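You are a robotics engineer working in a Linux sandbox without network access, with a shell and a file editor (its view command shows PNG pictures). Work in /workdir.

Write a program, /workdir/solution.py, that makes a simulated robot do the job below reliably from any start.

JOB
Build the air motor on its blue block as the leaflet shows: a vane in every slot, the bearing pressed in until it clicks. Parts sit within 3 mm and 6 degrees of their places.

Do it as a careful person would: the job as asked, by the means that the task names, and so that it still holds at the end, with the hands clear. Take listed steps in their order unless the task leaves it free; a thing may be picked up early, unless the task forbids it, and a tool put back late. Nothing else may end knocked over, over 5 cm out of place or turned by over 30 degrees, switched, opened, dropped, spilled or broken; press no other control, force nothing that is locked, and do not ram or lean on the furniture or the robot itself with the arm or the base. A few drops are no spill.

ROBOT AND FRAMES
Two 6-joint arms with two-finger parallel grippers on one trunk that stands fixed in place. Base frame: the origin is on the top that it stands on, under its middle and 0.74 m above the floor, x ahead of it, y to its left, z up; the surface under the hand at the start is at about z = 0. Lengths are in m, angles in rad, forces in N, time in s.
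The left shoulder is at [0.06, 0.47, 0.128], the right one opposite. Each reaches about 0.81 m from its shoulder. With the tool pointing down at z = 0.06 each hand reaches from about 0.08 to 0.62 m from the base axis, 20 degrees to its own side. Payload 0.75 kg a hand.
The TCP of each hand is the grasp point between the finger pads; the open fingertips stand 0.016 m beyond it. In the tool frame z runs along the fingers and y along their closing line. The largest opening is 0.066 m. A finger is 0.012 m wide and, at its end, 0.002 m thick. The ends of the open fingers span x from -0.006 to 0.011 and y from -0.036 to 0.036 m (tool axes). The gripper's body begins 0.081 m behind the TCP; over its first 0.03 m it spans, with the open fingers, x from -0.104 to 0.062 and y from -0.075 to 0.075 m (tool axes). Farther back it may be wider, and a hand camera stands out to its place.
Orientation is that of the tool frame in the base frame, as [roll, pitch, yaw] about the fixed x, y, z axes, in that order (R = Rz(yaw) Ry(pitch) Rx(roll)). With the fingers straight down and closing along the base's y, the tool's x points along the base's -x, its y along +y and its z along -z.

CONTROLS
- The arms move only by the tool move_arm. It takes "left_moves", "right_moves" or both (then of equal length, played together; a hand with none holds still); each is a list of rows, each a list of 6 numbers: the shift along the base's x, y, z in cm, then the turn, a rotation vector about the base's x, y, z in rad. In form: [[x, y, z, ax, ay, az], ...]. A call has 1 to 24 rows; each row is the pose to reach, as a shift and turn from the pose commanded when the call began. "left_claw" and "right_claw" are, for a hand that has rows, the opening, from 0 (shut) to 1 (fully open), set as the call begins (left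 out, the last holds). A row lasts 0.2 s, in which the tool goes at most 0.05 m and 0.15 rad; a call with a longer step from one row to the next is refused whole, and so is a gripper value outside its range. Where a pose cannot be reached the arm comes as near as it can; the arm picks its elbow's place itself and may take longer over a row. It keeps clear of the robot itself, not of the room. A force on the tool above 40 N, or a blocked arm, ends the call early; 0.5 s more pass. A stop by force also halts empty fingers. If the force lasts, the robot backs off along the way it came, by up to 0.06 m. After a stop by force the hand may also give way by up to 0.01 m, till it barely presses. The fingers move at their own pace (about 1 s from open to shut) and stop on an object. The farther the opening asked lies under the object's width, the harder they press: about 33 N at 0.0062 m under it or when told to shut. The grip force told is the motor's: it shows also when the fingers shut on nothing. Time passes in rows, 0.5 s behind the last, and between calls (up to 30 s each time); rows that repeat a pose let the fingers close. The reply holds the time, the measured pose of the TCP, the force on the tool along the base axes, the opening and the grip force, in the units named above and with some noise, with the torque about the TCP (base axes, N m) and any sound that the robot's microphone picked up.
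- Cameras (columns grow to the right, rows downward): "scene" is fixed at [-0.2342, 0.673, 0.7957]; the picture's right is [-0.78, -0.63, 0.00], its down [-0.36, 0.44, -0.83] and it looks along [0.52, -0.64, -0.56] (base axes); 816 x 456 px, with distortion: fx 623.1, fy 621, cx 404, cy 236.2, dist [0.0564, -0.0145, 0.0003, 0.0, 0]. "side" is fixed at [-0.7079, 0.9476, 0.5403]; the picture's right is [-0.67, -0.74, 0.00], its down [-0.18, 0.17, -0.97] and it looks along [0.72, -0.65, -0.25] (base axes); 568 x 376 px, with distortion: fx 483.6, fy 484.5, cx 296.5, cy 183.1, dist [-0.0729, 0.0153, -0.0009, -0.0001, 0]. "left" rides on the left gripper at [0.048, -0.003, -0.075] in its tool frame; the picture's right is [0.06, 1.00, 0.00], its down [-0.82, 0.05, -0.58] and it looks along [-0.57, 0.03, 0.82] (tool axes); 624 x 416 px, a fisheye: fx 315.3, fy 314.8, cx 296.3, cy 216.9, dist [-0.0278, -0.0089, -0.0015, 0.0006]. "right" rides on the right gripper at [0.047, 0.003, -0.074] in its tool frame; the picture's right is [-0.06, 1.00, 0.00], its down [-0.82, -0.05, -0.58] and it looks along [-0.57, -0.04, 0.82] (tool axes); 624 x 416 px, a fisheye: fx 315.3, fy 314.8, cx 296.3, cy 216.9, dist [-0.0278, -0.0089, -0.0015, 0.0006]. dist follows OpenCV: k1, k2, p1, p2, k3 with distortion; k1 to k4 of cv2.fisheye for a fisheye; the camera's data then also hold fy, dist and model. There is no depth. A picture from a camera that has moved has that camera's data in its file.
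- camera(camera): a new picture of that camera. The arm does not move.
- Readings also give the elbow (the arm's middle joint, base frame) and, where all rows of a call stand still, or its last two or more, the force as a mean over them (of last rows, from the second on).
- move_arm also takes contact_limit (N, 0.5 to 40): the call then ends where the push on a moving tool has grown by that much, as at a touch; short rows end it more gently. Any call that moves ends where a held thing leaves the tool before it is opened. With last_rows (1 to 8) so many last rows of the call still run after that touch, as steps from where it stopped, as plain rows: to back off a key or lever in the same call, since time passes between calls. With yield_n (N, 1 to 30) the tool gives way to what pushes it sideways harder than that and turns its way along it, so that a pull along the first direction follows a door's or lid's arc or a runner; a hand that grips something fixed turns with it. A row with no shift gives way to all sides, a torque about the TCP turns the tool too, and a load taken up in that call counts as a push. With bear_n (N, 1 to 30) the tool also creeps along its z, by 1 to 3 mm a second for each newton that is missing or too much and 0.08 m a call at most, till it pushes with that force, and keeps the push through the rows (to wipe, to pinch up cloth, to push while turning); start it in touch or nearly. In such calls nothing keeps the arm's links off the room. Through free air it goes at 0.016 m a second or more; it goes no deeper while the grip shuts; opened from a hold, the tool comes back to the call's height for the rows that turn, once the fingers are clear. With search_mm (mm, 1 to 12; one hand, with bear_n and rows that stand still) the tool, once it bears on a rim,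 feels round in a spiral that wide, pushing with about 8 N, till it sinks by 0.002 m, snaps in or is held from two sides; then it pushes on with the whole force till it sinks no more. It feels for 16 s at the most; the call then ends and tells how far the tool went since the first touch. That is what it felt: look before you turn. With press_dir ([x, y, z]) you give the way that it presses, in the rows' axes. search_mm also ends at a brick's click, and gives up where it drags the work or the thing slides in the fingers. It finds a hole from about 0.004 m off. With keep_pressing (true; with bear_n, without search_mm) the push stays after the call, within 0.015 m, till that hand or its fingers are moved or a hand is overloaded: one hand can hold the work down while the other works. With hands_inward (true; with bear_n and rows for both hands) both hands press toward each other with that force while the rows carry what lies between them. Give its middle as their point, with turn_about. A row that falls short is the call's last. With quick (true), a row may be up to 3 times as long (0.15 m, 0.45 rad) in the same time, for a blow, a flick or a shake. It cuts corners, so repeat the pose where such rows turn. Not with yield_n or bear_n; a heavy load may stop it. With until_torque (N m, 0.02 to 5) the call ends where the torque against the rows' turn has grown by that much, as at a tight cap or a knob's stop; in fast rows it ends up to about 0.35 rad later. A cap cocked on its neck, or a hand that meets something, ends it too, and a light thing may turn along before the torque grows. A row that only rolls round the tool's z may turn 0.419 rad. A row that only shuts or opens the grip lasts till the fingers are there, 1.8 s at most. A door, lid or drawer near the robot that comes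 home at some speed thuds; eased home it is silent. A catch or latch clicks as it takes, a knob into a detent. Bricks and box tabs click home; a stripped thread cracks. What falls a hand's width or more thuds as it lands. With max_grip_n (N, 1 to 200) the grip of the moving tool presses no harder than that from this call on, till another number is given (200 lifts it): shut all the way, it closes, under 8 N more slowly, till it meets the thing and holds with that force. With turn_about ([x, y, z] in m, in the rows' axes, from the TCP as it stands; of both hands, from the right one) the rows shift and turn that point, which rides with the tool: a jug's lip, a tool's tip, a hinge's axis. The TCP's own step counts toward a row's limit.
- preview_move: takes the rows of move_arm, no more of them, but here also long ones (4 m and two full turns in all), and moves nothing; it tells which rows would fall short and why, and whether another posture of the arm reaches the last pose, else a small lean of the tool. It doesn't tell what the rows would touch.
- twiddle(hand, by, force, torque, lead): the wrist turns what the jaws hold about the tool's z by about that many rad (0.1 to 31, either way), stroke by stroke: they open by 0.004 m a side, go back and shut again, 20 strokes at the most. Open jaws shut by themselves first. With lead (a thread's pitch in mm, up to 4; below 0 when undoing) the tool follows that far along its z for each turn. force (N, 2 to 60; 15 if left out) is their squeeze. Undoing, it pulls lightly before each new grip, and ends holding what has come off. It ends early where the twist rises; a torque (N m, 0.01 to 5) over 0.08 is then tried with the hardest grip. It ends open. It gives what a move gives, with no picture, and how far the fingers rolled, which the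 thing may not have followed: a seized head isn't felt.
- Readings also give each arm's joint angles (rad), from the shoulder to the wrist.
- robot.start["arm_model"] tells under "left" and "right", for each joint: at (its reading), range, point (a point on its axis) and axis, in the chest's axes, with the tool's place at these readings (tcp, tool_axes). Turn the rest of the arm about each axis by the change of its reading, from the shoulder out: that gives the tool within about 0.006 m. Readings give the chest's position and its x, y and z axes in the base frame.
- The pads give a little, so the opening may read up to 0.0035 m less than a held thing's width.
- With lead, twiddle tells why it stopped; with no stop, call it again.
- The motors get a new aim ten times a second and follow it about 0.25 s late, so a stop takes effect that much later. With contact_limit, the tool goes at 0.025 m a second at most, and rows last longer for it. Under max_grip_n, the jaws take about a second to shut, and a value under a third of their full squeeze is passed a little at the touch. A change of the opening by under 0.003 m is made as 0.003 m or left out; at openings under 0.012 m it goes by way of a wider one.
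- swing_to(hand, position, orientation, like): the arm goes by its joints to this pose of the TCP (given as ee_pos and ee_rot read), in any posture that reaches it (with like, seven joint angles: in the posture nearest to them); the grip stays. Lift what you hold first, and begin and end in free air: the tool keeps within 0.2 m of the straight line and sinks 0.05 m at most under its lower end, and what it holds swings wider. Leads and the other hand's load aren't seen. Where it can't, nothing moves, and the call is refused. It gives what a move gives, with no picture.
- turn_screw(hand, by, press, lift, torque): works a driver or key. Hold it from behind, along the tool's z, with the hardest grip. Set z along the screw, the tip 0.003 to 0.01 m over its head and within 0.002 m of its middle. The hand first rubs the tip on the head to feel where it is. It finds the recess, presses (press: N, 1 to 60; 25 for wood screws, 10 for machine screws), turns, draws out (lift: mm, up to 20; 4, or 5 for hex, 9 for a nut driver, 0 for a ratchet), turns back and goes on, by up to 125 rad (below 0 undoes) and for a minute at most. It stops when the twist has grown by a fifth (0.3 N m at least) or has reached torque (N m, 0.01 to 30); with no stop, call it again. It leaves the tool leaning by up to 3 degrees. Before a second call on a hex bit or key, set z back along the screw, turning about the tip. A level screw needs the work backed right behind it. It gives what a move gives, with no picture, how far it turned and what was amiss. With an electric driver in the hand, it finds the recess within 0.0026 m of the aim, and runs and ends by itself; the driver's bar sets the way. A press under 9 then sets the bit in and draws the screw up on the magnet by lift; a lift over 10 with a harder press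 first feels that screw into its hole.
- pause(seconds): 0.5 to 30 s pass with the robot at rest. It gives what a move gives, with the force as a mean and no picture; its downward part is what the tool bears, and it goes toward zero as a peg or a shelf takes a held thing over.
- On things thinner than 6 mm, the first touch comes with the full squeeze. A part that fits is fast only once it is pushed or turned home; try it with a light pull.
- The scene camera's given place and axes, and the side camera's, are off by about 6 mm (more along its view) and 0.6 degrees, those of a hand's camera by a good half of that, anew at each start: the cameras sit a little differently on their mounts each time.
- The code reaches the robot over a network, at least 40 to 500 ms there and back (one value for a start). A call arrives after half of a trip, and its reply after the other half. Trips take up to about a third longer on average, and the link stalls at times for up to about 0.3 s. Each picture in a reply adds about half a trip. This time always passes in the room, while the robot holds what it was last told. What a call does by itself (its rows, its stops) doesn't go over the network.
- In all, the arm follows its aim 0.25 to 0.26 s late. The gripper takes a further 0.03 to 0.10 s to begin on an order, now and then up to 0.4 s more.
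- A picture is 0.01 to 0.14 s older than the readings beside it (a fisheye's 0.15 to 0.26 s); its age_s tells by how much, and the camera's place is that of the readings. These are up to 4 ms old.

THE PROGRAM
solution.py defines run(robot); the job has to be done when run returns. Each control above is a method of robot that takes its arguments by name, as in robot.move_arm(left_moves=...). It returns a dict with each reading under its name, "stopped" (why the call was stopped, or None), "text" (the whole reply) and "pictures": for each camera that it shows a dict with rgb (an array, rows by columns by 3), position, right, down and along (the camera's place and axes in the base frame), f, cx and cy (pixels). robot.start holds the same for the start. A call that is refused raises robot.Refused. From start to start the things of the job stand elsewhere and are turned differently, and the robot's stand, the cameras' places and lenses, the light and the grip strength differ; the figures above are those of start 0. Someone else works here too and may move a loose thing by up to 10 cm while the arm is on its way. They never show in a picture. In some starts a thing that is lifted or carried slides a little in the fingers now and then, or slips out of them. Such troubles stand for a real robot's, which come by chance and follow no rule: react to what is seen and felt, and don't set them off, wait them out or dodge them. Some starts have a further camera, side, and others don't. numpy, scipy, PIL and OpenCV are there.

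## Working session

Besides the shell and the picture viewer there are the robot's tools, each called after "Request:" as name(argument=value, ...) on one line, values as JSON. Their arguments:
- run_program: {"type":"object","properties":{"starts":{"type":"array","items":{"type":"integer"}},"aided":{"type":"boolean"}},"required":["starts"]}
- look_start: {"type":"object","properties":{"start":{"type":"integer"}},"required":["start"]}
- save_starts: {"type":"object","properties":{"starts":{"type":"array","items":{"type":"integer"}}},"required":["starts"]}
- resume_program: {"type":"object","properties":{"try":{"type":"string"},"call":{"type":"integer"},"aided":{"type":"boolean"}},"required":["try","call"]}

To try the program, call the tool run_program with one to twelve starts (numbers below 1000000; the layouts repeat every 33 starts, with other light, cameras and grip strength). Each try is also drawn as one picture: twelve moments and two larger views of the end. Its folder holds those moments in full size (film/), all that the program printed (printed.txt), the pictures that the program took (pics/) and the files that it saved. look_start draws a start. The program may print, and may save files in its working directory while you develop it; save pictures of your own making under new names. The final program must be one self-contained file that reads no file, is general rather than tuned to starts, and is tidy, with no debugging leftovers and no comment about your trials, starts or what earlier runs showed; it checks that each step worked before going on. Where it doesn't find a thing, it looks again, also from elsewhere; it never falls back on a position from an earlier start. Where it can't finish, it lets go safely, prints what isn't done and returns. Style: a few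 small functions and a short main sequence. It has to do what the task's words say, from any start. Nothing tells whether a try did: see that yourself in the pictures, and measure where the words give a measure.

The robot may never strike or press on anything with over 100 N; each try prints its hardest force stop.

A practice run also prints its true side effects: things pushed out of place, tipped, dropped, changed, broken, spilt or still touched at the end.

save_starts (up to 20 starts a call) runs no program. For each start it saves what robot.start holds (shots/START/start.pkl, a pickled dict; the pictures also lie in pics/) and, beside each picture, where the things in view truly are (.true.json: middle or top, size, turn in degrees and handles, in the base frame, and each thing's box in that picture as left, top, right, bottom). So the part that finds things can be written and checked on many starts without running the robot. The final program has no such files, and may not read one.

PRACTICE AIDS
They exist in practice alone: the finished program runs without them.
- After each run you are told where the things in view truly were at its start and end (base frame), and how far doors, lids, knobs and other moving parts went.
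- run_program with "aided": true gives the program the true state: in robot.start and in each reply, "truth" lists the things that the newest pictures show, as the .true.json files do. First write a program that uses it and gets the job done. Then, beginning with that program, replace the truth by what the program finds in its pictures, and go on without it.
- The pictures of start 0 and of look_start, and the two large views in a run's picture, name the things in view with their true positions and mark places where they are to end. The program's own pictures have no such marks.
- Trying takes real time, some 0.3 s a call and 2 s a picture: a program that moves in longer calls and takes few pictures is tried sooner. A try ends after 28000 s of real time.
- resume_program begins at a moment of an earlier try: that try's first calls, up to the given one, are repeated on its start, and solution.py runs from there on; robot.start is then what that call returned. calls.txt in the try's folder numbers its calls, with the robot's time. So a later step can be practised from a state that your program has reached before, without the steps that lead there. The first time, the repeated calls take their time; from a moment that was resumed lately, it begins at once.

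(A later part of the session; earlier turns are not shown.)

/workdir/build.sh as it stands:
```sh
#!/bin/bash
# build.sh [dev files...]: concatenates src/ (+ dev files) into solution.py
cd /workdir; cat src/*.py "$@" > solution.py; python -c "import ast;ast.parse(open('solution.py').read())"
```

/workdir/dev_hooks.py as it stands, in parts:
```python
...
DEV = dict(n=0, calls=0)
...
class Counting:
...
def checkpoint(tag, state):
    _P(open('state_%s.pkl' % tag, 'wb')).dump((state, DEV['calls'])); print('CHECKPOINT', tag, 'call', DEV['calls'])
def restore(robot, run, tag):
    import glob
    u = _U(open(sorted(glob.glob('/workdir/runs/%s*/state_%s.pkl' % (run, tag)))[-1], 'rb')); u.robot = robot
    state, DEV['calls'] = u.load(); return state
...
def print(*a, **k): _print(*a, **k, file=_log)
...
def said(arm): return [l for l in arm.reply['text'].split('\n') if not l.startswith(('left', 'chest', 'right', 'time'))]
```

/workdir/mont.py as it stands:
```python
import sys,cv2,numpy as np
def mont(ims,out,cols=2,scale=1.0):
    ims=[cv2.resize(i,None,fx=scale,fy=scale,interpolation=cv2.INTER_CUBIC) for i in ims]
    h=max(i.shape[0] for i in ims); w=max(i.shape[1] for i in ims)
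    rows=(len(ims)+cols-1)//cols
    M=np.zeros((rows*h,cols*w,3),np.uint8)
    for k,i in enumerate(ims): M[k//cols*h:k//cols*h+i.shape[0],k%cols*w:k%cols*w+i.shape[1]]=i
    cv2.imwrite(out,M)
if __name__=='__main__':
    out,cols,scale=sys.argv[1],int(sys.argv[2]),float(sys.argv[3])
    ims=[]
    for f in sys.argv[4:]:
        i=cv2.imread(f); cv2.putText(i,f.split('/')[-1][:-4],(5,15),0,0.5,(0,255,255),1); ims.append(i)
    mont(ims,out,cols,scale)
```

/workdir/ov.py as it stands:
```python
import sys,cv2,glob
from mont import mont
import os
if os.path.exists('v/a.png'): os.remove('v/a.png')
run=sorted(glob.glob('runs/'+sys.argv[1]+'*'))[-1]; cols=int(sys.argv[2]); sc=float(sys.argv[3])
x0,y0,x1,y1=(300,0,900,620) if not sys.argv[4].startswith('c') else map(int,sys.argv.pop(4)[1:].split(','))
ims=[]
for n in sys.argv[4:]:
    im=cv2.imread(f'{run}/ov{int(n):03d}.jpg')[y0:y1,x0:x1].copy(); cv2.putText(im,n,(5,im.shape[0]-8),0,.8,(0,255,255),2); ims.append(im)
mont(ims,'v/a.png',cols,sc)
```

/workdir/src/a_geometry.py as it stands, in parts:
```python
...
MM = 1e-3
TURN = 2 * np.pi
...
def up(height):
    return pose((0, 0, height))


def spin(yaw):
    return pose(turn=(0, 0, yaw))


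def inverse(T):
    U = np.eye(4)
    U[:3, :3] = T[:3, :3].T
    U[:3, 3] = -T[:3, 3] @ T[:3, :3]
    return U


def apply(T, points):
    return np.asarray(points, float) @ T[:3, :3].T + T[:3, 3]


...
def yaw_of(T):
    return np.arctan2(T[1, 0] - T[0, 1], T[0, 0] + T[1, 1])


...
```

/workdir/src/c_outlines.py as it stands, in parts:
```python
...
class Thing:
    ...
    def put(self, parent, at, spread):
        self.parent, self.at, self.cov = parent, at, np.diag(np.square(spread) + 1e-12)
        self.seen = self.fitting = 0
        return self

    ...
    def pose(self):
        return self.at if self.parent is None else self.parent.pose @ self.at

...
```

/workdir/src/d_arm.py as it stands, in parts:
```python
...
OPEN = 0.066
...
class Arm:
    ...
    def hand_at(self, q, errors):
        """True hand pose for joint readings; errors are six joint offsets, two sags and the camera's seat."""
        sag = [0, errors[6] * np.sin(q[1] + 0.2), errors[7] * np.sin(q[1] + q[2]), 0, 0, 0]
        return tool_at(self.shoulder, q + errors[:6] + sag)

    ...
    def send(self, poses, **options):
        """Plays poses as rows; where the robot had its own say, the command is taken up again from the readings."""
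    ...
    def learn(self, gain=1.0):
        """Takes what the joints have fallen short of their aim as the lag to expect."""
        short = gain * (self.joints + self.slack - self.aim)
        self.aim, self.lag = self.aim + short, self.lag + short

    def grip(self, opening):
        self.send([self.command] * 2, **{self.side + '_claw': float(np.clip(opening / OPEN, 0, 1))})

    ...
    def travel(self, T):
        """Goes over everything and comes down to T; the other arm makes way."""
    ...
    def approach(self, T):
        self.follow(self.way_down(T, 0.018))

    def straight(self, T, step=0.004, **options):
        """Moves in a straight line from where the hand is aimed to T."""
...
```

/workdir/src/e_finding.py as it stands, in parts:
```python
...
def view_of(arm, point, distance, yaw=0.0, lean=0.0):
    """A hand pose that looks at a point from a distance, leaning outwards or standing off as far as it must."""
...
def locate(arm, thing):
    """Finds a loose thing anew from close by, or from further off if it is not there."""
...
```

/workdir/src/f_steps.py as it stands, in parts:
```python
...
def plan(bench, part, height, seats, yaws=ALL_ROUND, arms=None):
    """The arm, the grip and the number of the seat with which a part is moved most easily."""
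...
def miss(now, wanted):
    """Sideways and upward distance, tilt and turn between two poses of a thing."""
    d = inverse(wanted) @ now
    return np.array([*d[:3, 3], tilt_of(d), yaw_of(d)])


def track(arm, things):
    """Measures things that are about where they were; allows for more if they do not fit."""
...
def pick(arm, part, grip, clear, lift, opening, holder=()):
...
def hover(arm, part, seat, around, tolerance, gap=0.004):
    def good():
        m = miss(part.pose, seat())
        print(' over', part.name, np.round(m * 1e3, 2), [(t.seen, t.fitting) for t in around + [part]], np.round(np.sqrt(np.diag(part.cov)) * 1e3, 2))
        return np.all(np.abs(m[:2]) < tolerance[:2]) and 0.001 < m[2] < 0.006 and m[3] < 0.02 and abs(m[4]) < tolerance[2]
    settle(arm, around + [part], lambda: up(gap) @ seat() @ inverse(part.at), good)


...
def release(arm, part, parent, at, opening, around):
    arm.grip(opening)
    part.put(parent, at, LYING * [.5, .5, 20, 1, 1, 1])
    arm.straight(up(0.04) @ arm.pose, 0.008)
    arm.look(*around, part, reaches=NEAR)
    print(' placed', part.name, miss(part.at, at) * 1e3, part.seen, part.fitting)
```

View /workdir/v/a.png

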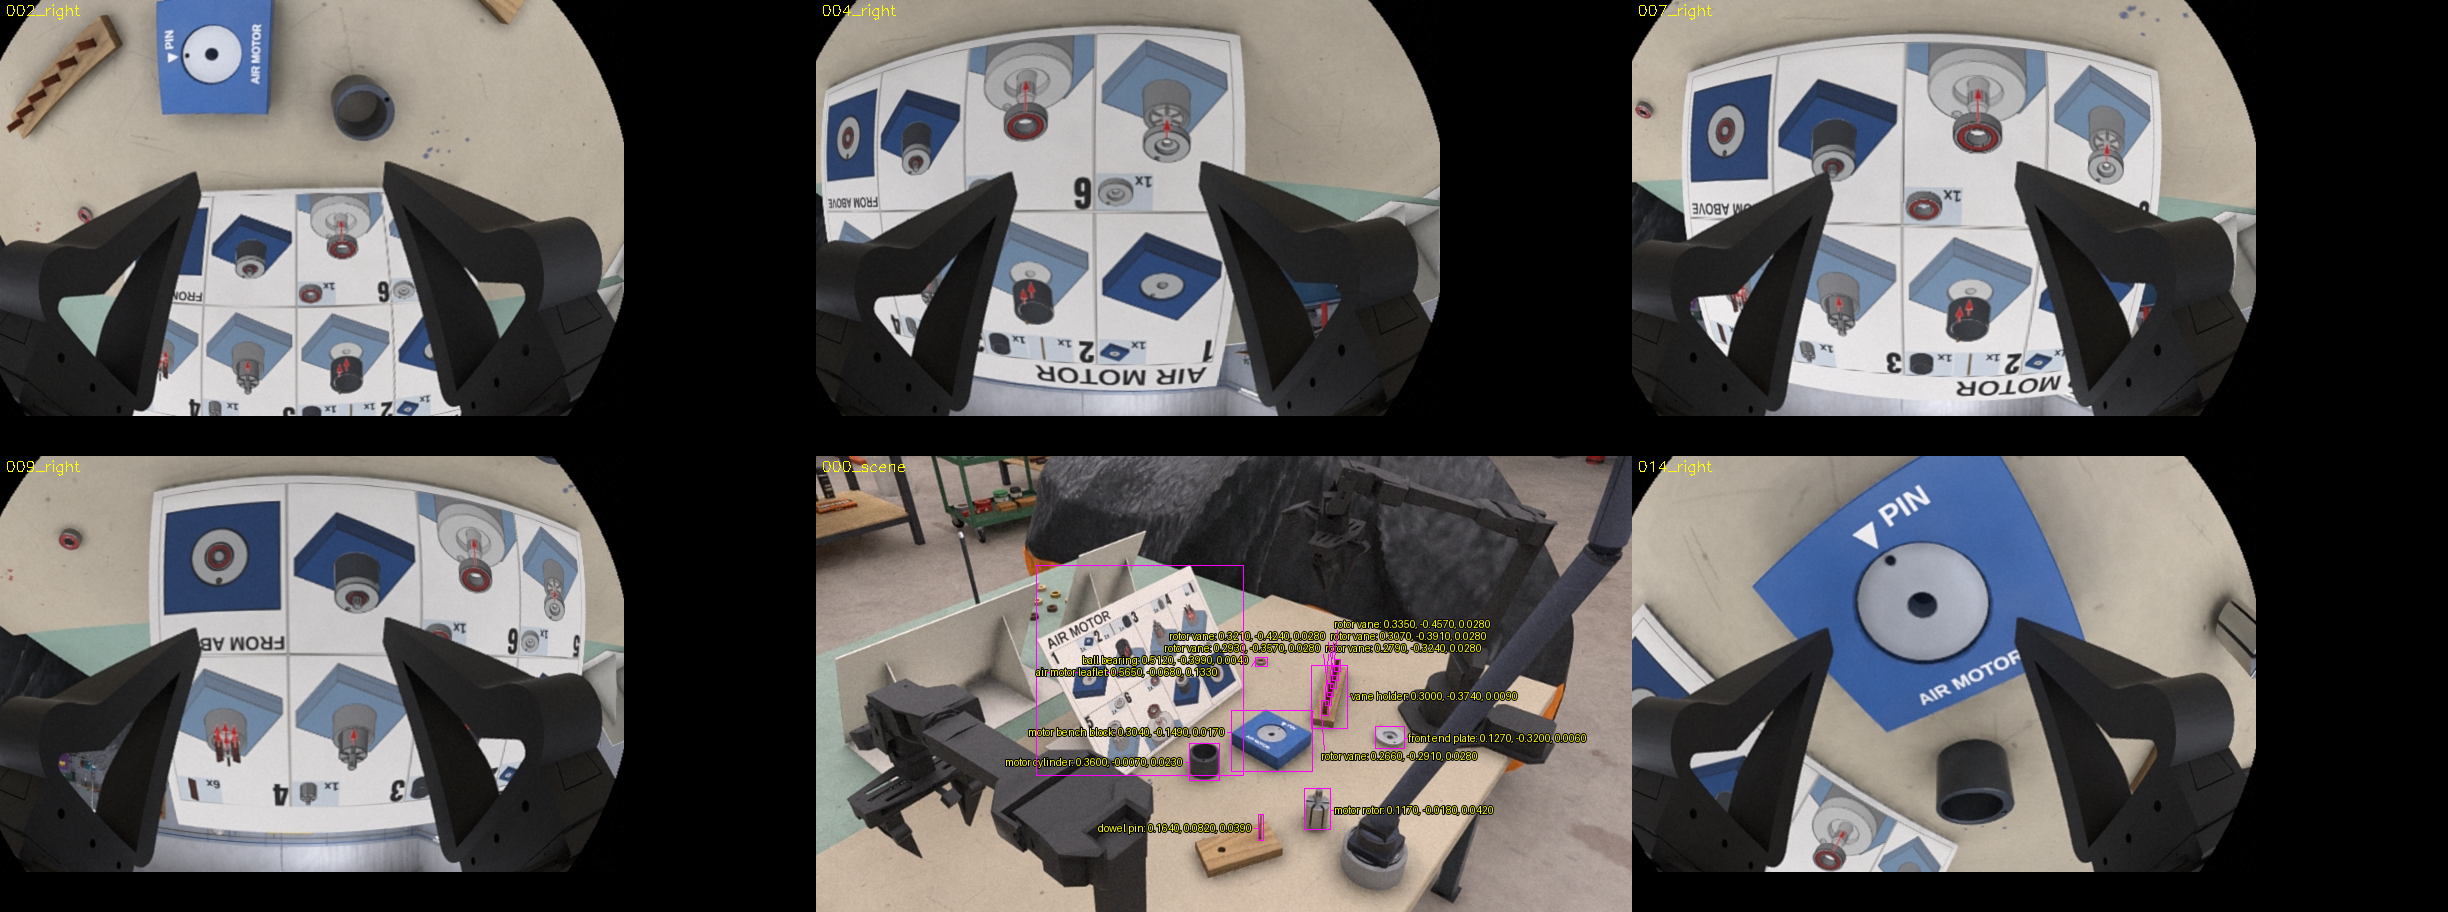

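```bash
cd /workdir && cat > dev_run3.py <<'E'
def run(robot):
    robot = Counting(robot)
    st = restore(robot, '018', 'pinin'); b, k = st['bench'], st['k']
    arm, block, cyl, pin = b.arms[0], b.block, b.cylinder, b.pin
    seats = [spin(a) for a in np.arange(0, TURN, TURN / 12)]
    mouth = lambda: cyl.pose @ pose((0, .0247, .045))
    seat = lambda: mouth() @ seats[k]
    def tr(tag):
        track(arm, [block, cyl])
        t = [t for t in DEV['truth'] if t['name'] in ('dowel pin', 'motor cylinder')]; print(tag, miss(pin.pose, seat()) * 1e3, arm.reply['right_ft_force'], [(x['centre'], x['yaw'], x['tilt']) for x in t])
    def goto(z, n=2):
        for i in range(n):
            arm.learn(); arm.approach(up(z) @ seat() @ inverse(pin.at)); tr('over')
    # closed fingertips on the pin's top
    arm.straight(up(0.03) @ arm.pose)
    arm.grip(0)
    goto(0.042, 3)
    for f in (4, 8, 14, 22, 30):
        arm.send([arm.command] * 12, bear_n=f, press_dir=[0, 0, -1])
        tr('push %d' % f)
    arm.straight(up(0.02) @ arm.pose); tr('end')
E
./build.sh dev_hooks.py dev_run3.py
```

```text
(no output)
```

Request:
resume_program(try="018_start0", call=75, aided=true)

```text
start 0: the program ran to its end; ended at 175 s after 20 calls; force stops 0; side effects: none; picture: runs/020_start0/film.png
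truly, at the start (base frame, m): motor bench block middle [0.304, -0.149, 0.017], turned 176.0 degrees; motor cylinder middle [0.36, -0.007, 0.023], turned 37.0 degrees; dowel pin middle [0.164, 0.082, 0.039], turned -120.0 degrees; motor rotor middle [0.117, -0.018, 0.042], turned -88.0 degrees; rotor vane middle [0.266, -0.291, 0.028], turned 23.0 degrees; rotor vane middle [0.279, -0.324, 0.028], turned 23.0 degrees; rotor vane middle [0.293, -0.357, 0.028], turned 23.0 degrees; rotor vane middle [0.307, -0.391, 0.028], turned 23.0 degrees; rotor vane middle [0.321, -0.424, 0.028], turned 23.0 degrees; rotor vane middle [0.335, -0.457, 0.028], turned 23.0 degrees; front end plate middle [0.127, -0.32, 0.006], turned 47.0 degrees; ball bearing middle [0.512, -0.399, 0.004], turned 157.0 degrees; vane holder middle [0.3, -0.374, 0.009], turned -67.0 degrees; fuse stand middle [0.275, 0.74, 0.007], turned 0.0 degrees; air motor leaflet middle [0.565, -0.068, 0.133], turned -88.0 degrees
truly, at the end (base frame, m): motor bench block middle [0.304, -0.149, 0.017], turned 176.0 degrees; motor cylinder middle [0.304, -0.149, 0.053], turned 176.0 degrees; dowel pin middle [0.302, -0.173, 0.096], turned -152.0 degrees; motor rotor middle [0.117, -0.018, 0.042], turned -88.0 degrees; rotor vane middle [0.266, -0.291, 0.028], turned 23.0 degrees; rotor vane middle [0.279, -0.324, 0.028], turned 23.0 degrees; rotor vane middle [0.293, -0.357, 0.028], turned 23.0 degrees; rotor vane middle [0.307, -0.391, 0.028], turned 23.0 degrees; rotor vane middle [0.321, -0.424, 0.028], turned 23.0 degrees; rotor vane middle [0.335, -0.457, 0.028], turned 23.0 degrees; front end plate middle [0.127, -0.32, 0.006], turned 47.0 degrees; ball bearing middle [0.512, -0.399, 0.004], turned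 157.0 degrees; vane holder middle [0.3, -0.374, 0.009], turned -67.0 degrees; air motor leaflet middle [0.565, -0.068, 0.133], turned -88.0 degrees; rotor holder middle [0.182, 0.115, 0.01], turned -120.0 degrees; fuse stand middle [0.275, 0.74, 0.007], turned 0.0 degrees
```

```bash
cd /workdir && cat runs/020*/log.txt | cut -c1-400; python ov.py 020 4 0.8 c400,100,860,620 3 5 7 9
```

```text
[1 c79]over [  0.95   0.15  41.33   1.97 -10.49] [2.8, 1.3, 5.5] [([0.303, -0.15, 0.053], 176.0, 0), ([0.302, -0.174, 0.099], -152.0, 0)]
[2 c81]over [ 0.19  0.23 40.79  2.13  0.71] [1.3, 0.9, 5.0] [([0.303, -0.15, 0.053], 176.0, 0), ([0.302, -0.174, 0.099], -152.0, 0)]
[3 c83]over [-0.44 -0.21 43.56  2.86 -1.32] [1.6, 0.8, 4.8] [([0.303, -0.15, 0.053], 176.0, 0), ([0.302, -0.174, 0.099], -152.0, 0)]
[4 c85]push 4 [-2.21 -1.27 38.01  8.73  0.07] [3.7, 3.6, 10.6] [([0.303, -0.15, 0.053], 176.0, 0), ([0.302, -0.173, 0.099], -152.0, 2)]
[5 c87]push 8 [-3.1  -1.65 37.8  12.64  0.31] [4.3, 5.5, 14.2] [([0.303, -0.15, 0.053], 176.0, 0), ([0.303, -0.173, 0.099], -152.0, 3)]
[6 c89]push 14 [-3.97 -1.61 36.36 22.61  1.8 ] [4.5, 3.2, 19.4] [([0.303, -0.15, 0.053], 176.0, 0), ([0.303, -0.173, 0.097], -152.0, 4)]
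[7 c91]push 22 [-4.27 -1.46 35.94 33.94  2.07] [0.7, 0.3, 27.4] [([0.303, -0.15, 0.053], 176.0, 0), ([0.303, -0.173, 0.097], -152.0, 4)]
[8 c93]push 30 [-4.9  -1.59 35.18 46.95  3.49] [-0.3, -2.4, 36.2] [([0.304, -0.149, 0.053], 176.0, 0), ([0.303, -0.173, 0.096], -151.0, 3)]
[9 c95]end [ 0.04 -0.86 40.41 17.11  3.38] [-3.4, -4.7, -5.3] [([0.304, -0.149, 0.053], 176.0, 0), ([0.302, -0.173, 0.096], -152.0, 1)]
```

View /workdir/v/a.png

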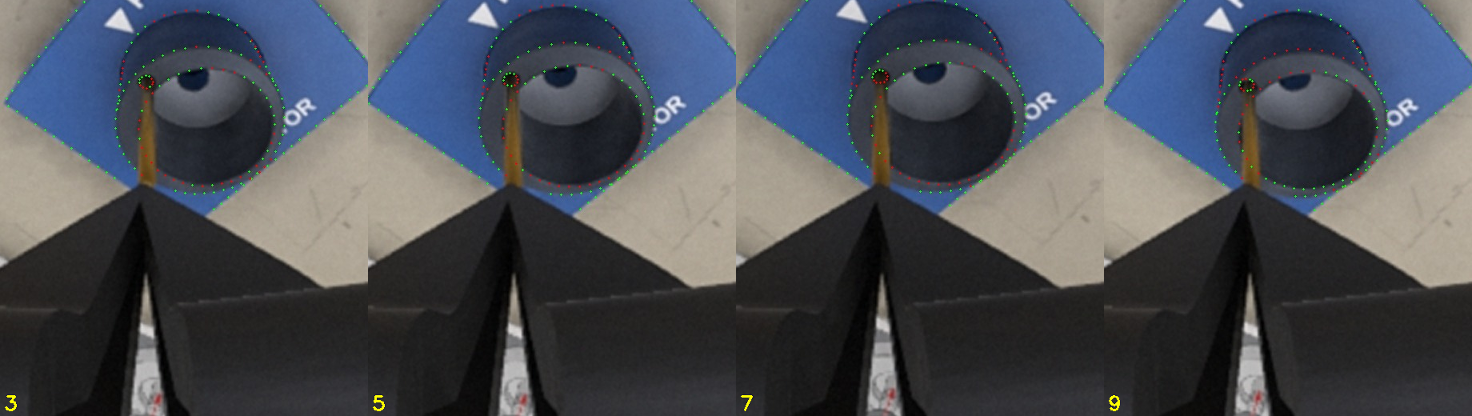

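```bash
cd /workdir && cat >> dev_hooks.py <<'E'
def tell(*names):
    return [(x['name'].split()[-1], [round(v * 1e3) for v in x['centre']], x['yaw'], x['tilt']) for x in DEV.get('truth', []) if any(n in x['name'] for n in names)]
E
cat > dev_run3.py <<'E'
def run(robot):
    robot = Counting(robot)
    b = restore(robot, '017', 'cal')['bench']
    arm, block, cyl, pin = b.arms[0], b.block, b.cylinder, b.pin
    locate(arm, b.stand)
    seats = [spin(a) for a in np.arange(0, TURN, TURN / 12)]
    mouth = lambda: block.pose @ pose((0, .0247, .031))
    _, grip, k = plan(b, pin, 0.03, [mouth() @ S for S in seats], arms=[arm])
    pick(arm, pin, grip, 0.046, 0.04, 0.03, [b.stand])
    checkpoint('pinheld', dict(bench=b, k=k))
    seat = lambda: mouth() @ seats[k]
    def tr(tag):
        track(arm, [block]); print(tag, miss(pin.pose, seat()) * 1e3, arm.reply['right_ft_force'], tell('pin'))
    arm.travel(up(0.012) @ seat() @ inverse(pin.at))
    for i in range(3):
        tr('over'); arm.learn(); arm.approach(up(0.004) @ seat() @ inverse(pin.at))
    tr('over')
    t = arm.reply['time_s']
    arm.send([arm.command] * 3, bear_n=6, search_mm=3, press_dir=[0, 0, -1])
    print(arm.reply['time_s'] - t, said(arm))
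    tr('in')
    arm.grip(0.014); tr('open')
    arm.grip(0.04)
    arm.straight(up(0.05) @ arm.pose); tr('up')
    checkpoint('pinin', dict(bench=b, k=k))
E
./build.sh dev_hooks.py dev_run3.py
```

```text
(no output)
```

Request:
resume_program(try="017_start0", call=17, aided=true)

```text
start 0: the program ran to its end; ended at 115 s after 33 calls; force stops 0; side effects: none; picture: runs/021_start0/film.png
truly, at the start (base frame, m): motor bench block middle [0.304, -0.149, 0.017], turned 176.0 degrees; motor cylinder middle [0.36, -0.007, 0.023], turned 37.0 degrees; dowel pin middle [0.164, 0.082, 0.039], turned -120.0 degrees; motor rotor middle [0.117, -0.018, 0.042], turned -88.0 degrees; rotor vane middle [0.266, -0.291, 0.028], turned 23.0 degrees; rotor vane middle [0.279, -0.324, 0.028], turned 23.0 degrees; rotor vane middle [0.293, -0.357, 0.028], turned 23.0 degrees; rotor vane middle [0.307, -0.391, 0.028], turned 23.0 degrees; rotor vane middle [0.321, -0.424, 0.028], turned 23.0 degrees; rotor vane middle [0.335, -0.457, 0.028], turned 23.0 degrees; front end plate middle [0.127, -0.32, 0.006], turned 47.0 degrees; ball bearing middle [0.512, -0.399, 0.004], turned 157.0 degrees; vane holder middle [0.3, -0.374, 0.009], turned -67.0 degrees; fuse stand middle [0.275, 0.74, 0.007], turned 0.0 degrees; air motor leaflet middle [0.565, -0.068, 0.133], turned -88.0 degrees
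truly, at the end (base frame, m): motor bench block middle [0.304, -0.149, 0.017], turned 176.0 degrees; motor cylinder middle [0.36, -0.007, 0.023], turned 37.0 degrees; dowel pin middle [0.301, -0.174, 0.053], turned -148.0 degrees; motor rotor middle [0.117, -0.018, 0.042], turned -88.0 degrees; rotor vane middle [0.266, -0.291, 0.028], turned 23.0 degrees; rotor vane middle [0.279, -0.324, 0.028], turned 23.0 degrees; rotor vane middle [0.293, -0.357, 0.028], turned 23.0 degrees; rotor vane middle [0.307, -0.391, 0.028], turned 23.0 degrees; rotor vane middle [0.321, -0.424, 0.028], turned 23.0 degrees; rotor vane middle [0.335, -0.457, 0.028], turned 23.0 degrees; front end plate middle [0.127, -0.32, 0.006], turned 47.0 degrees; ball bearing middle [0.512, -0.399, 0.004], turned 157.0 degrees; vane holder middle [0.3, -0.374, 0.009], turned -67.0 degrees; air motor leaflet middle [0.565, -0.068, 0.133], turned -88.0 degrees; rotor holder middle [0.186, 0.114, 0.01], turned -118.0 degrees; fuse stand middle [0.275, 0.74, 0.007], turned 0.0 degrees
```

```bash
cd /workdir && cat runs/021*/log.txt | cut -c1-400; n=$(ls runs/021*/ov*|wc -l); python ov.py 021 4 0.8 c400,100,860,620 $((n-3)) $((n-2)) $((n-1)) $n
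```

```text
[1 c21][2 c21] spot pin stand 0.7 92 83 [ 8.6 -2.4] -120.9
plan pin right 1.18 lean 0.15 [1.38 0.71 1.1  0.02 1.18 0.14] [ 0.88  0.12  1.98 -0.    0.91  0.24]
[3 c24] pick pin [ -0.9  -0.4 -14.1  14.4  -7.6] 56 44
[4 c26] pick pin [-1.7  1.  -2.6  8.2  3.1] 56 42
[5 c28] pick pin [ 0.4 -0.4  1.7  1.  -1.8] 56 45
 down [ 3.33 -1.41 -0.28]
 width 0.0028 33.2
 lift [ 0.52  0.16 -4.47] [-0.17  9.15 -1.97 -1.97 -0.96  1.61]
[6 c33] held 27 19 [ 0.1 -0.2 -1.6] [ 3. 35. -1.] [ 0.69  0.1   0.93  3.33 12.53 10.  ]
CHECKPOINT pinheld call 33
[7 c37]over [-2.2  -1.58 19.49  7.95 10.99] [1.1, 2.7, 5.4] [('pin', [303, -172, 82], -152.0, 0)]
[8 c39]over [ 0.   -0.    2.81  3.41 -2.43] [1.2, 2.5, 5.4] [('pin', [302, -174, 66], -153.0, 0)]
[9 c41]over [-0.38 -0.95  4.53  0.66 -4.77] [1.5, 0.7, 5.3] [('pin', [302, -173, 67], -153.0, 0)]
[10 c43]over [0.65 0.61 3.69 0.67 0.63] [1.6, 1.3, 5.8] [('pin', [302, -175, 66], -152.0, 0)]
17.700000000000003 ['the right tool went since the first touch: [-0.0009, -0.0006, -0.0091]']
[11 c45]in [  0.1   -0.08 -12.18  20.12   0.4 ] [-2.3, -8.5, 9.3] [('pin', [301, -174, 53], -148.0, 2)]
[12 c47]open [  3.82  -1.84 -19.27   2.36   1.54] [-1.2, -1.4, 2.2] [('pin', [301, -174, 53], -148.0, 2)]
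[13 c50]up [ 7.1  -7.08 24.74 27.43  1.55] [-0.1, -1.4, -7.0] [('pin', [301, -174, 53], -148.0, 2)]
CHECKPOINT pinin call 50
```

View /workdir/v/a.png

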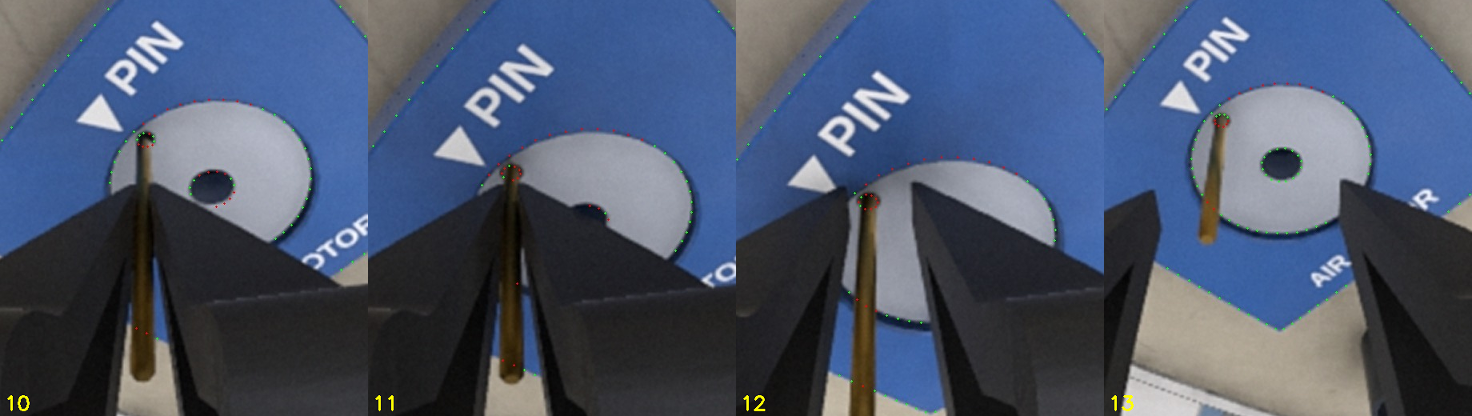

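```bash
cd /workdir && cat > dev_run3.py <<'E'
def run(robot):
    robot = Counting(robot)
    b = restore(robot, '021', 'pinin')['bench']
    arm, block, cyl, pin = b.arms[0], b.block, b.cylinder, b.pin
    pin.put(block, pose((0, .0247, .0195)), np.array([.3, .3, .7, 40, 40, 0]) * MM)
    arm.grip(OPEN)
    for yaw in (0.8, -0.8):
        arm.travel(view_of(arm, apply(pin.pose, [0, 0, .03]), 0.075, yaw)); track(arm, [block, pin])
        print('pin', pin.seen, pin.fitting, pin.at[:3, 3] * 1e3, apply(pin.at, [0, 0, .068]) * 1e3, np.sqrt(np.diag(pin.cov)) * 1e3)
    locate(arm, cyl)
    seat = lambda: pose(apply(pin.pose, [0, 0, .068])) @ spin(yaw_of(block.pose)) @ pose((0, -.0247, 0))
    _, grip, _ = plan(b, cyl, 0.03, [seat()], arms=[arm])
    pick(arm, cyl, grip, 0.025, 0.03, OPEN)
    checkpoint('cylheld', dict(bench=b))
    def tr(tag):
        track(arm, [block, cyl]); print(tag, miss(cyl.pose, seat()) * 1e3, arm.reply['right_ft_force'], tell('pin', 'cyl'))
    arm.travel(up(0.012) @ seat() @ inverse(cyl.at))
    hover(arm, cyl, seat, [block], np.array([.0004, .0004, .012]))
    checkpoint('cylover', dict(bench=b))
    for i in range(5):
        arm.straight(up(-0.004) @ arm.hand_at(arm.aim, arm.errors), 0.002); tr('down')
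E
./build.sh dev_hooks.py dev_run3.py
```

```text
(no output)
```

Request:
resume_program(try="021_start0", call=50, aided=true)

```text
start 0: the program ran to its end; ended at 181 s after 40 calls; force stops 0; side effects: motor cylinder is still touched; picture: runs/022_start0/film.png
truly, at the start (base frame, m): motor bench block middle [0.304, -0.149, 0.017], turned 176.0 degrees; motor cylinder middle [0.36, -0.007, 0.023], turned 37.0 degrees; dowel pin middle [0.164, 0.082, 0.039], turned -120.0 degrees; motor rotor middle [0.117, -0.018, 0.042], turned -88.0 degrees; rotor vane middle [0.266, -0.291, 0.028], turned 23.0 degrees; rotor vane middle [0.279, -0.324, 0.028], turned 23.0 degrees; rotor vane middle [0.293, -0.357, 0.028], turned 23.0 degrees; rotor vane middle [0.307, -0.391, 0.028], turned 23.0 degrees; rotor vane middle [0.321, -0.424, 0.028], turned 23.0 degrees; rotor vane middle [0.335, -0.457, 0.028], turned 23.0 degrees; front end plate middle [0.127, -0.32, 0.006], turned 47.0 degrees; ball bearing middle [0.512, -0.399, 0.004], turned 157.0 degrees; vane holder middle [0.3, -0.374, 0.009], turned -67.0 degrees; fuse stand middle [0.275, 0.74, 0.007], turned 0.0 degrees; air motor leaflet middle [0.565, -0.068, 0.133], turned -88.0 degrees
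truly, at the end (base frame, m): motor bench block middle [0.304, -0.149, 0.017], turned 176.0 degrees; motor cylinder middle [0.306, -0.148, 0.092], turned 176.0 degrees; dowel pin middle [0.303, -0.173, 0.053], turned -147.0 degrees; motor rotor middle [0.117, -0.018, 0.042], turned -88.0 degrees; rotor vane middle [0.266, -0.291, 0.028], turned 23.0 degrees; rotor vane middle [0.279, -0.324, 0.028], turned 23.0 degrees; rotor vane middle [0.293, -0.357, 0.028], turned 23.0 degrees; rotor vane middle [0.307, -0.391, 0.028], turned 23.0 degrees; rotor vane middle [0.321, -0.424, 0.028], turned 23.0 degrees; rotor vane middle [0.335, -0.457, 0.028], turned 23.0 degrees; front end plate middle [0.127, -0.32, 0.006], turned 47.0 degrees; ball bearing middle [0.512, -0.399, 0.004], turned 157.0 degrees; vane holder middle [0.3, -0.374, 0.009], turned -67.0 degrees; air motor leaflet middle [0.565, -0.068, 0.133], turned -88.0 degrees; rotor holder middle [0.186, 0.114, 0.01], turned -118.0 degrees; fuse stand middle [0.275, 0.74, 0.007], turned 0.0 degrees
```

```bash
cd /workdir && cat runs/022*/log.txt | cut -c1-400; n=$(ls runs/022*/ov*|wc -l); python ov.py 022 4 0.8 c350,50,900,620 1 2 $((n-5)) $n
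```

```text
[1 c54]pin 56 51 [ 0.1  24.59 19.65] [-2.85 23.46 87.57] [0.14 0.24 0.61 5.56 3.18 0.  ]
[2 c57]pin 56 47 [ 0.09 24.67 19.73] [-2.87 23.47 87.66] [0.14 0.13 0.29 2.81 2.98 0.  ]
[3 c61][4 c61] spot cylinder 0.74 134 120 [ 7.31 -5.44] 35.7
plan cylinder right 1.43 lean 0.0 [0.98 0.8  0.95 0.03 1.39 1.19] [ 0.91  0.2   1.65  0.03  1.3  -1.32]
[5 c64] pick cylinder [ -1.2  -0.1 -24.6  19.   -2.7] 134 114
[6 c66] pick cylinder [ 0.2  0.1 -0.6  1.4  8.2] 134 110
 down [-0.67  0.05 -0.99]
 width 0.0576 32.9
 lift [  0.12  -1.89 -10.26] [-0.17 21.55 -5.45 -5.34  6.85  2.3 ]
[7 c71] held 113 94 [ 0.  -0.1 -1.7] [ 0. -0.  4.] [0.11 0.04 0.19 2.25 1.7  3.62]
CHECKPOINT cylheld call 71
[8 c74] over cylinder [-4.76 -1.09 17.77 20.16 -0.87] [(84, 79), (113, 85)] [0.09 0.03 0.16 1.9  1.72 2.84]
[9 c76] over cylinder [ 0.24  0.46  3.18  1.61 -2.11] [(82, 77), (113, 82)] [0.09 0.03 0.16 1.81 1.7  2.57]
[10 c78] over cylinder [ 0.71 -0.33  3.84  4.81  4.43] [(83, 77), (113, 88)] [0.09 0.03 0.15 1.77 1.76 2.48]
[11 c80] over cylinder [-0.24  0.13  4.19  3.13 -3.98] [(83, 77), (113, 84)] [0.09 0.03 0.16 1.77 1.78 2.47]
CHECKPOINT cylover call 80
[12 c82]down [-0.22  0.17 -0.48  3.18 -4.04] [1.1, 0.8, 2.2] [('cylinder', [307, -148, 109], 176.0, 0), ('pin', [304, -173, 53], -147.0, 3)]
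[13 c84]down [ 0.17  0.08 -4.33  3.42 -2.39] [1.9, 1.2, 2.1] [('cylinder', [307, -148, 104], 176.0, 0), ('pin', [304, -173, 53], -147.0, 3)]
[14 c86]down [ 0.41  0.34 -8.62  2.61 -2.35] [2.8, 2.5, 2.3] [('cylinder', [306, -149, 101], 176.0, 0), ('pin', [304, -173, 53], -147.0, 3)]
[15 c88]down [  0.49   0.24 -13.02   1.98  -2.25] [-0.9, -1.1, 1.4] [('cylinder', [306, -148, 96], 176.0, 0), ('pin', [304, -173, 53], -147.0, 3)]
[16 c90]down [  0.97   0.06 -15.92   4.07  -2.48] [0.7, 0.9, 2.0] [('cylinder', [306, -148, 93], 176.0, 0), ('pin', [303, -173, 53], -147.0, 2)]
```

View /workdir/v/a.png

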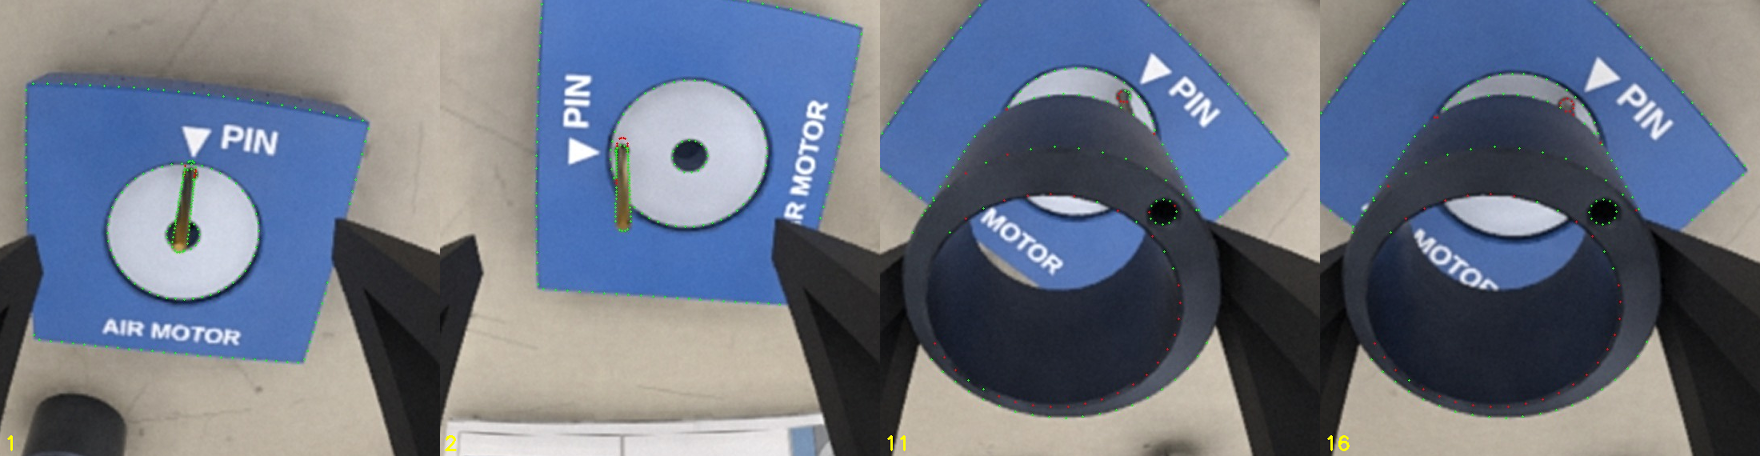

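```bash
cd /workdir && cat > dev_run3.py <<'E'
def run(robot):
    robot = Counting(robot)
    b = restore(robot, '022', 'cylover')['bench']
    arm, block, cyl, pin = b.arms[0], b.block, b.cylinder, b.pin
    top = lambda: pose(apply(pin.pose, [0, 0, .068])) @ spin(yaw_of(block.pose)) @ pose((0, -.0247, 0))
    seat = lambda: block.pose @ up(0.031)
    def tr(tag):
        track(arm, [block, cyl]); print(tag, miss(cyl.pose, seat()) * 1e3, arm.reply['right_ft_force'], tell('pin', 'cyl'))
    tr('over')
    arm.straight(up(-0.012) @ arm.hand_at(arm.aim, arm.errors), 0.002); tr('down')
    for z in (36, 28, 22, 16, 10, 5, 0, -4):
        arm.learn(0.5)
        arm.straight(up(z * MM) @ seat() @ inverse(cyl.at), 0.002); tr('down %d' % z)
    release(arm, cyl, block, up(0.031), OPEN, [block])
    print(tell('pin', 'cyl'))
    checkpoint('cyl', dict(bench=b))
E
./build.sh dev_hooks.py dev_run3.py
```

```text
(no output)
```

Request:
resume_program(try="022_start0", call=80, aided=true)

```text
start 0: the program ran to its end; ended at 191 s after 22 calls; force stops 0; side effects: none; picture: runs/023_start0/film.png
truly, at the start (base frame, m): motor bench block middle [0.304, -0.149, 0.017], turned 176.0 degrees; motor cylinder middle [0.36, -0.007, 0.023], turned 37.0 degrees; dowel pin middle [0.164, 0.082, 0.039], turned -120.0 degrees; motor rotor middle [0.117, -0.018, 0.042], turned -88.0 degrees; rotor vane middle [0.266, -0.291, 0.028], turned 23.0 degrees; rotor vane middle [0.279, -0.324, 0.028], turned 23.0 degrees; rotor vane middle [0.293, -0.357, 0.028], turned 23.0 degrees; rotor vane middle [0.307, -0.391, 0.028], turned 23.0 degrees; rotor vane middle [0.321, -0.424, 0.028], turned 23.0 degrees; rotor vane middle [0.335, -0.457, 0.028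], turned 23.0 degrees; front end plate middle [0.127, -0.32, 0.006], turned 47.0 degrees; ball bearing middle [0.512, -0.399, 0.004], turned 157.0 degrees; vane holder middle [0.3, -0.374, 0.009], turned -67.0 degrees; fuse stand middle [0.275, 0.74, 0.007], turned 0.0 degrees; air motor leaflet middle [0.565, -0.068, 0.133], turned -88.0 degrees
truly, at the end (base frame, m): motor bench block middle [0.304, -0.149, 0.017], turned 176.0 degrees; motor cylinder middle [0.304, -0.149, 0.053], turned 176.0 degrees; dowel pin middle [0.302, -0.173, 0.053], turned -147.0 degrees; motor rotor middle [0.117, -0.018, 0.042], turned -88.0 degrees; rotor vane middle [0.266, -0.291, 0.028], turned 23.0 degrees; rotor vane middle [0.279, -0.324, 0.028], turned 23.0 degrees; rotor vane middle [0.293, -0.357, 0.028], turned 23.0 degrees; rotor vane middle [0.307, -0.391, 0.028], turned 23.0 degrees; rotor vane middle [0.321, -0.424, 0.028], turned 23.0 degrees; rotor vane middle [0.335, -0.457, 0.028], turned 23.0 degrees; front end plate middle [0.127, -0.32, 0.006], turned 47.0 degrees; vane holder middle [0.3, -0.374, 0.009], turned -67.0 degrees; air motor leaflet middle [0.565, -0.068, 0.133], turned -88.0 degrees; rotor holder middle [0.186, 0.114, 0.01], turned -118.0 degrees; fuse stand middle [0.275, 0.74, 0.007], turned 0.0 degrees
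```

```bash
cd /workdir && cat runs/023*/log.txt | cut -c1-400; n=$(ls runs/023*/ov*|wc -l); python ov.py 023 4 0.8 c350,50,900,620 1 5 $((n-1)) $n
```

```text
[1 c81]over [-3.29 -1.2  60.16  1.95 -2.68] [1.9, 1.1, 2.3] [('cylinder', [307, -148, 112], 176.0, 0), ('pin', [304, -173, 53], -147.0, 3)]
[2 c83]down [-3.08 -1.4  47.93  2.79 -3.08] [1.7, 1.9, 2.4] [('cylinder', [307, -148, 100], 176.0, 0), ('pin', [304, -173, 53], -147.0, 3)]
[3 c85]down 36 [-0.81  0.33 35.78  1.36 -1.62] [1.3, 1.6, 2.7] [('cylinder', [305, -150, 88], 176.0, 0), ('pin', [303, -174, 53], -147.0, 1)]
[4 c87]down 28 [-0.23  0.79 28.21  1.58 -1.14] [1.5, 1.9, 2.6] [('cylinder', [304, -150, 81], 176.0, 0), ('pin', [302, -174, 53], -147.0, 1)]
[5 c89]down 22 [-0.19  0.52 21.39  1.07 -0.84] [1.7, 2.4, 2.0] [('cylinder', [304, -150, 74], 176.0, 0), ('pin', [302, -174, 53], -147.0, 1)]
[6 c91]down 16 [ 0.12  0.28 15.42  1.31  0.17] [2.1, 1.2, 2.5] [('cylinder', [304, -149, 68], 176.0, 0), ('pin', [302, -174, 53], -147.0, 0)]
[7 c93]down 10 [0.46 0.09 9.66 2.48 1.83] [0.2, -1.1, 1.1] [('cylinder', [304, -149, 62], 176.0, 0), ('pin', [302, -174, 53], -147.0, 0)]
[8 c95]down 5 [-0.04 -0.03  5.08  9.45  2.43] [2.2, 1.9, 1.4] [('cylinder', [304, -149, 58], 176.0, 1), ('pin', [302, -174, 53], -147.0, 0)]
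[9 c97]down 0 [ 0.43 -0.36  0.03  5.48  6.96] [0.8, 1.6, 2.3] [('cylinder', [304, -149, 53], 176.0, 0), ('pin', [302, -173, 53], -147.0, 1)]
[10 c99]down -4 [-0.17 -0.35 -1.    4.8   5.66] [2.9, 5.6, 14.2] [('cylinder', [304, -149, 53], 176.0, 0), ('pin', [302, -173, 53], -147.0, 1)]
[11 c102] placed cylinder [-0.32 -0.13 -0.07  0.12 19.26] 134 94
[('cylinder', [304, -149, 53], 176.0, 0), ('pin', [302, -173, 53], -147.0, 1)]
CHECKPOINT cyl call 102
```

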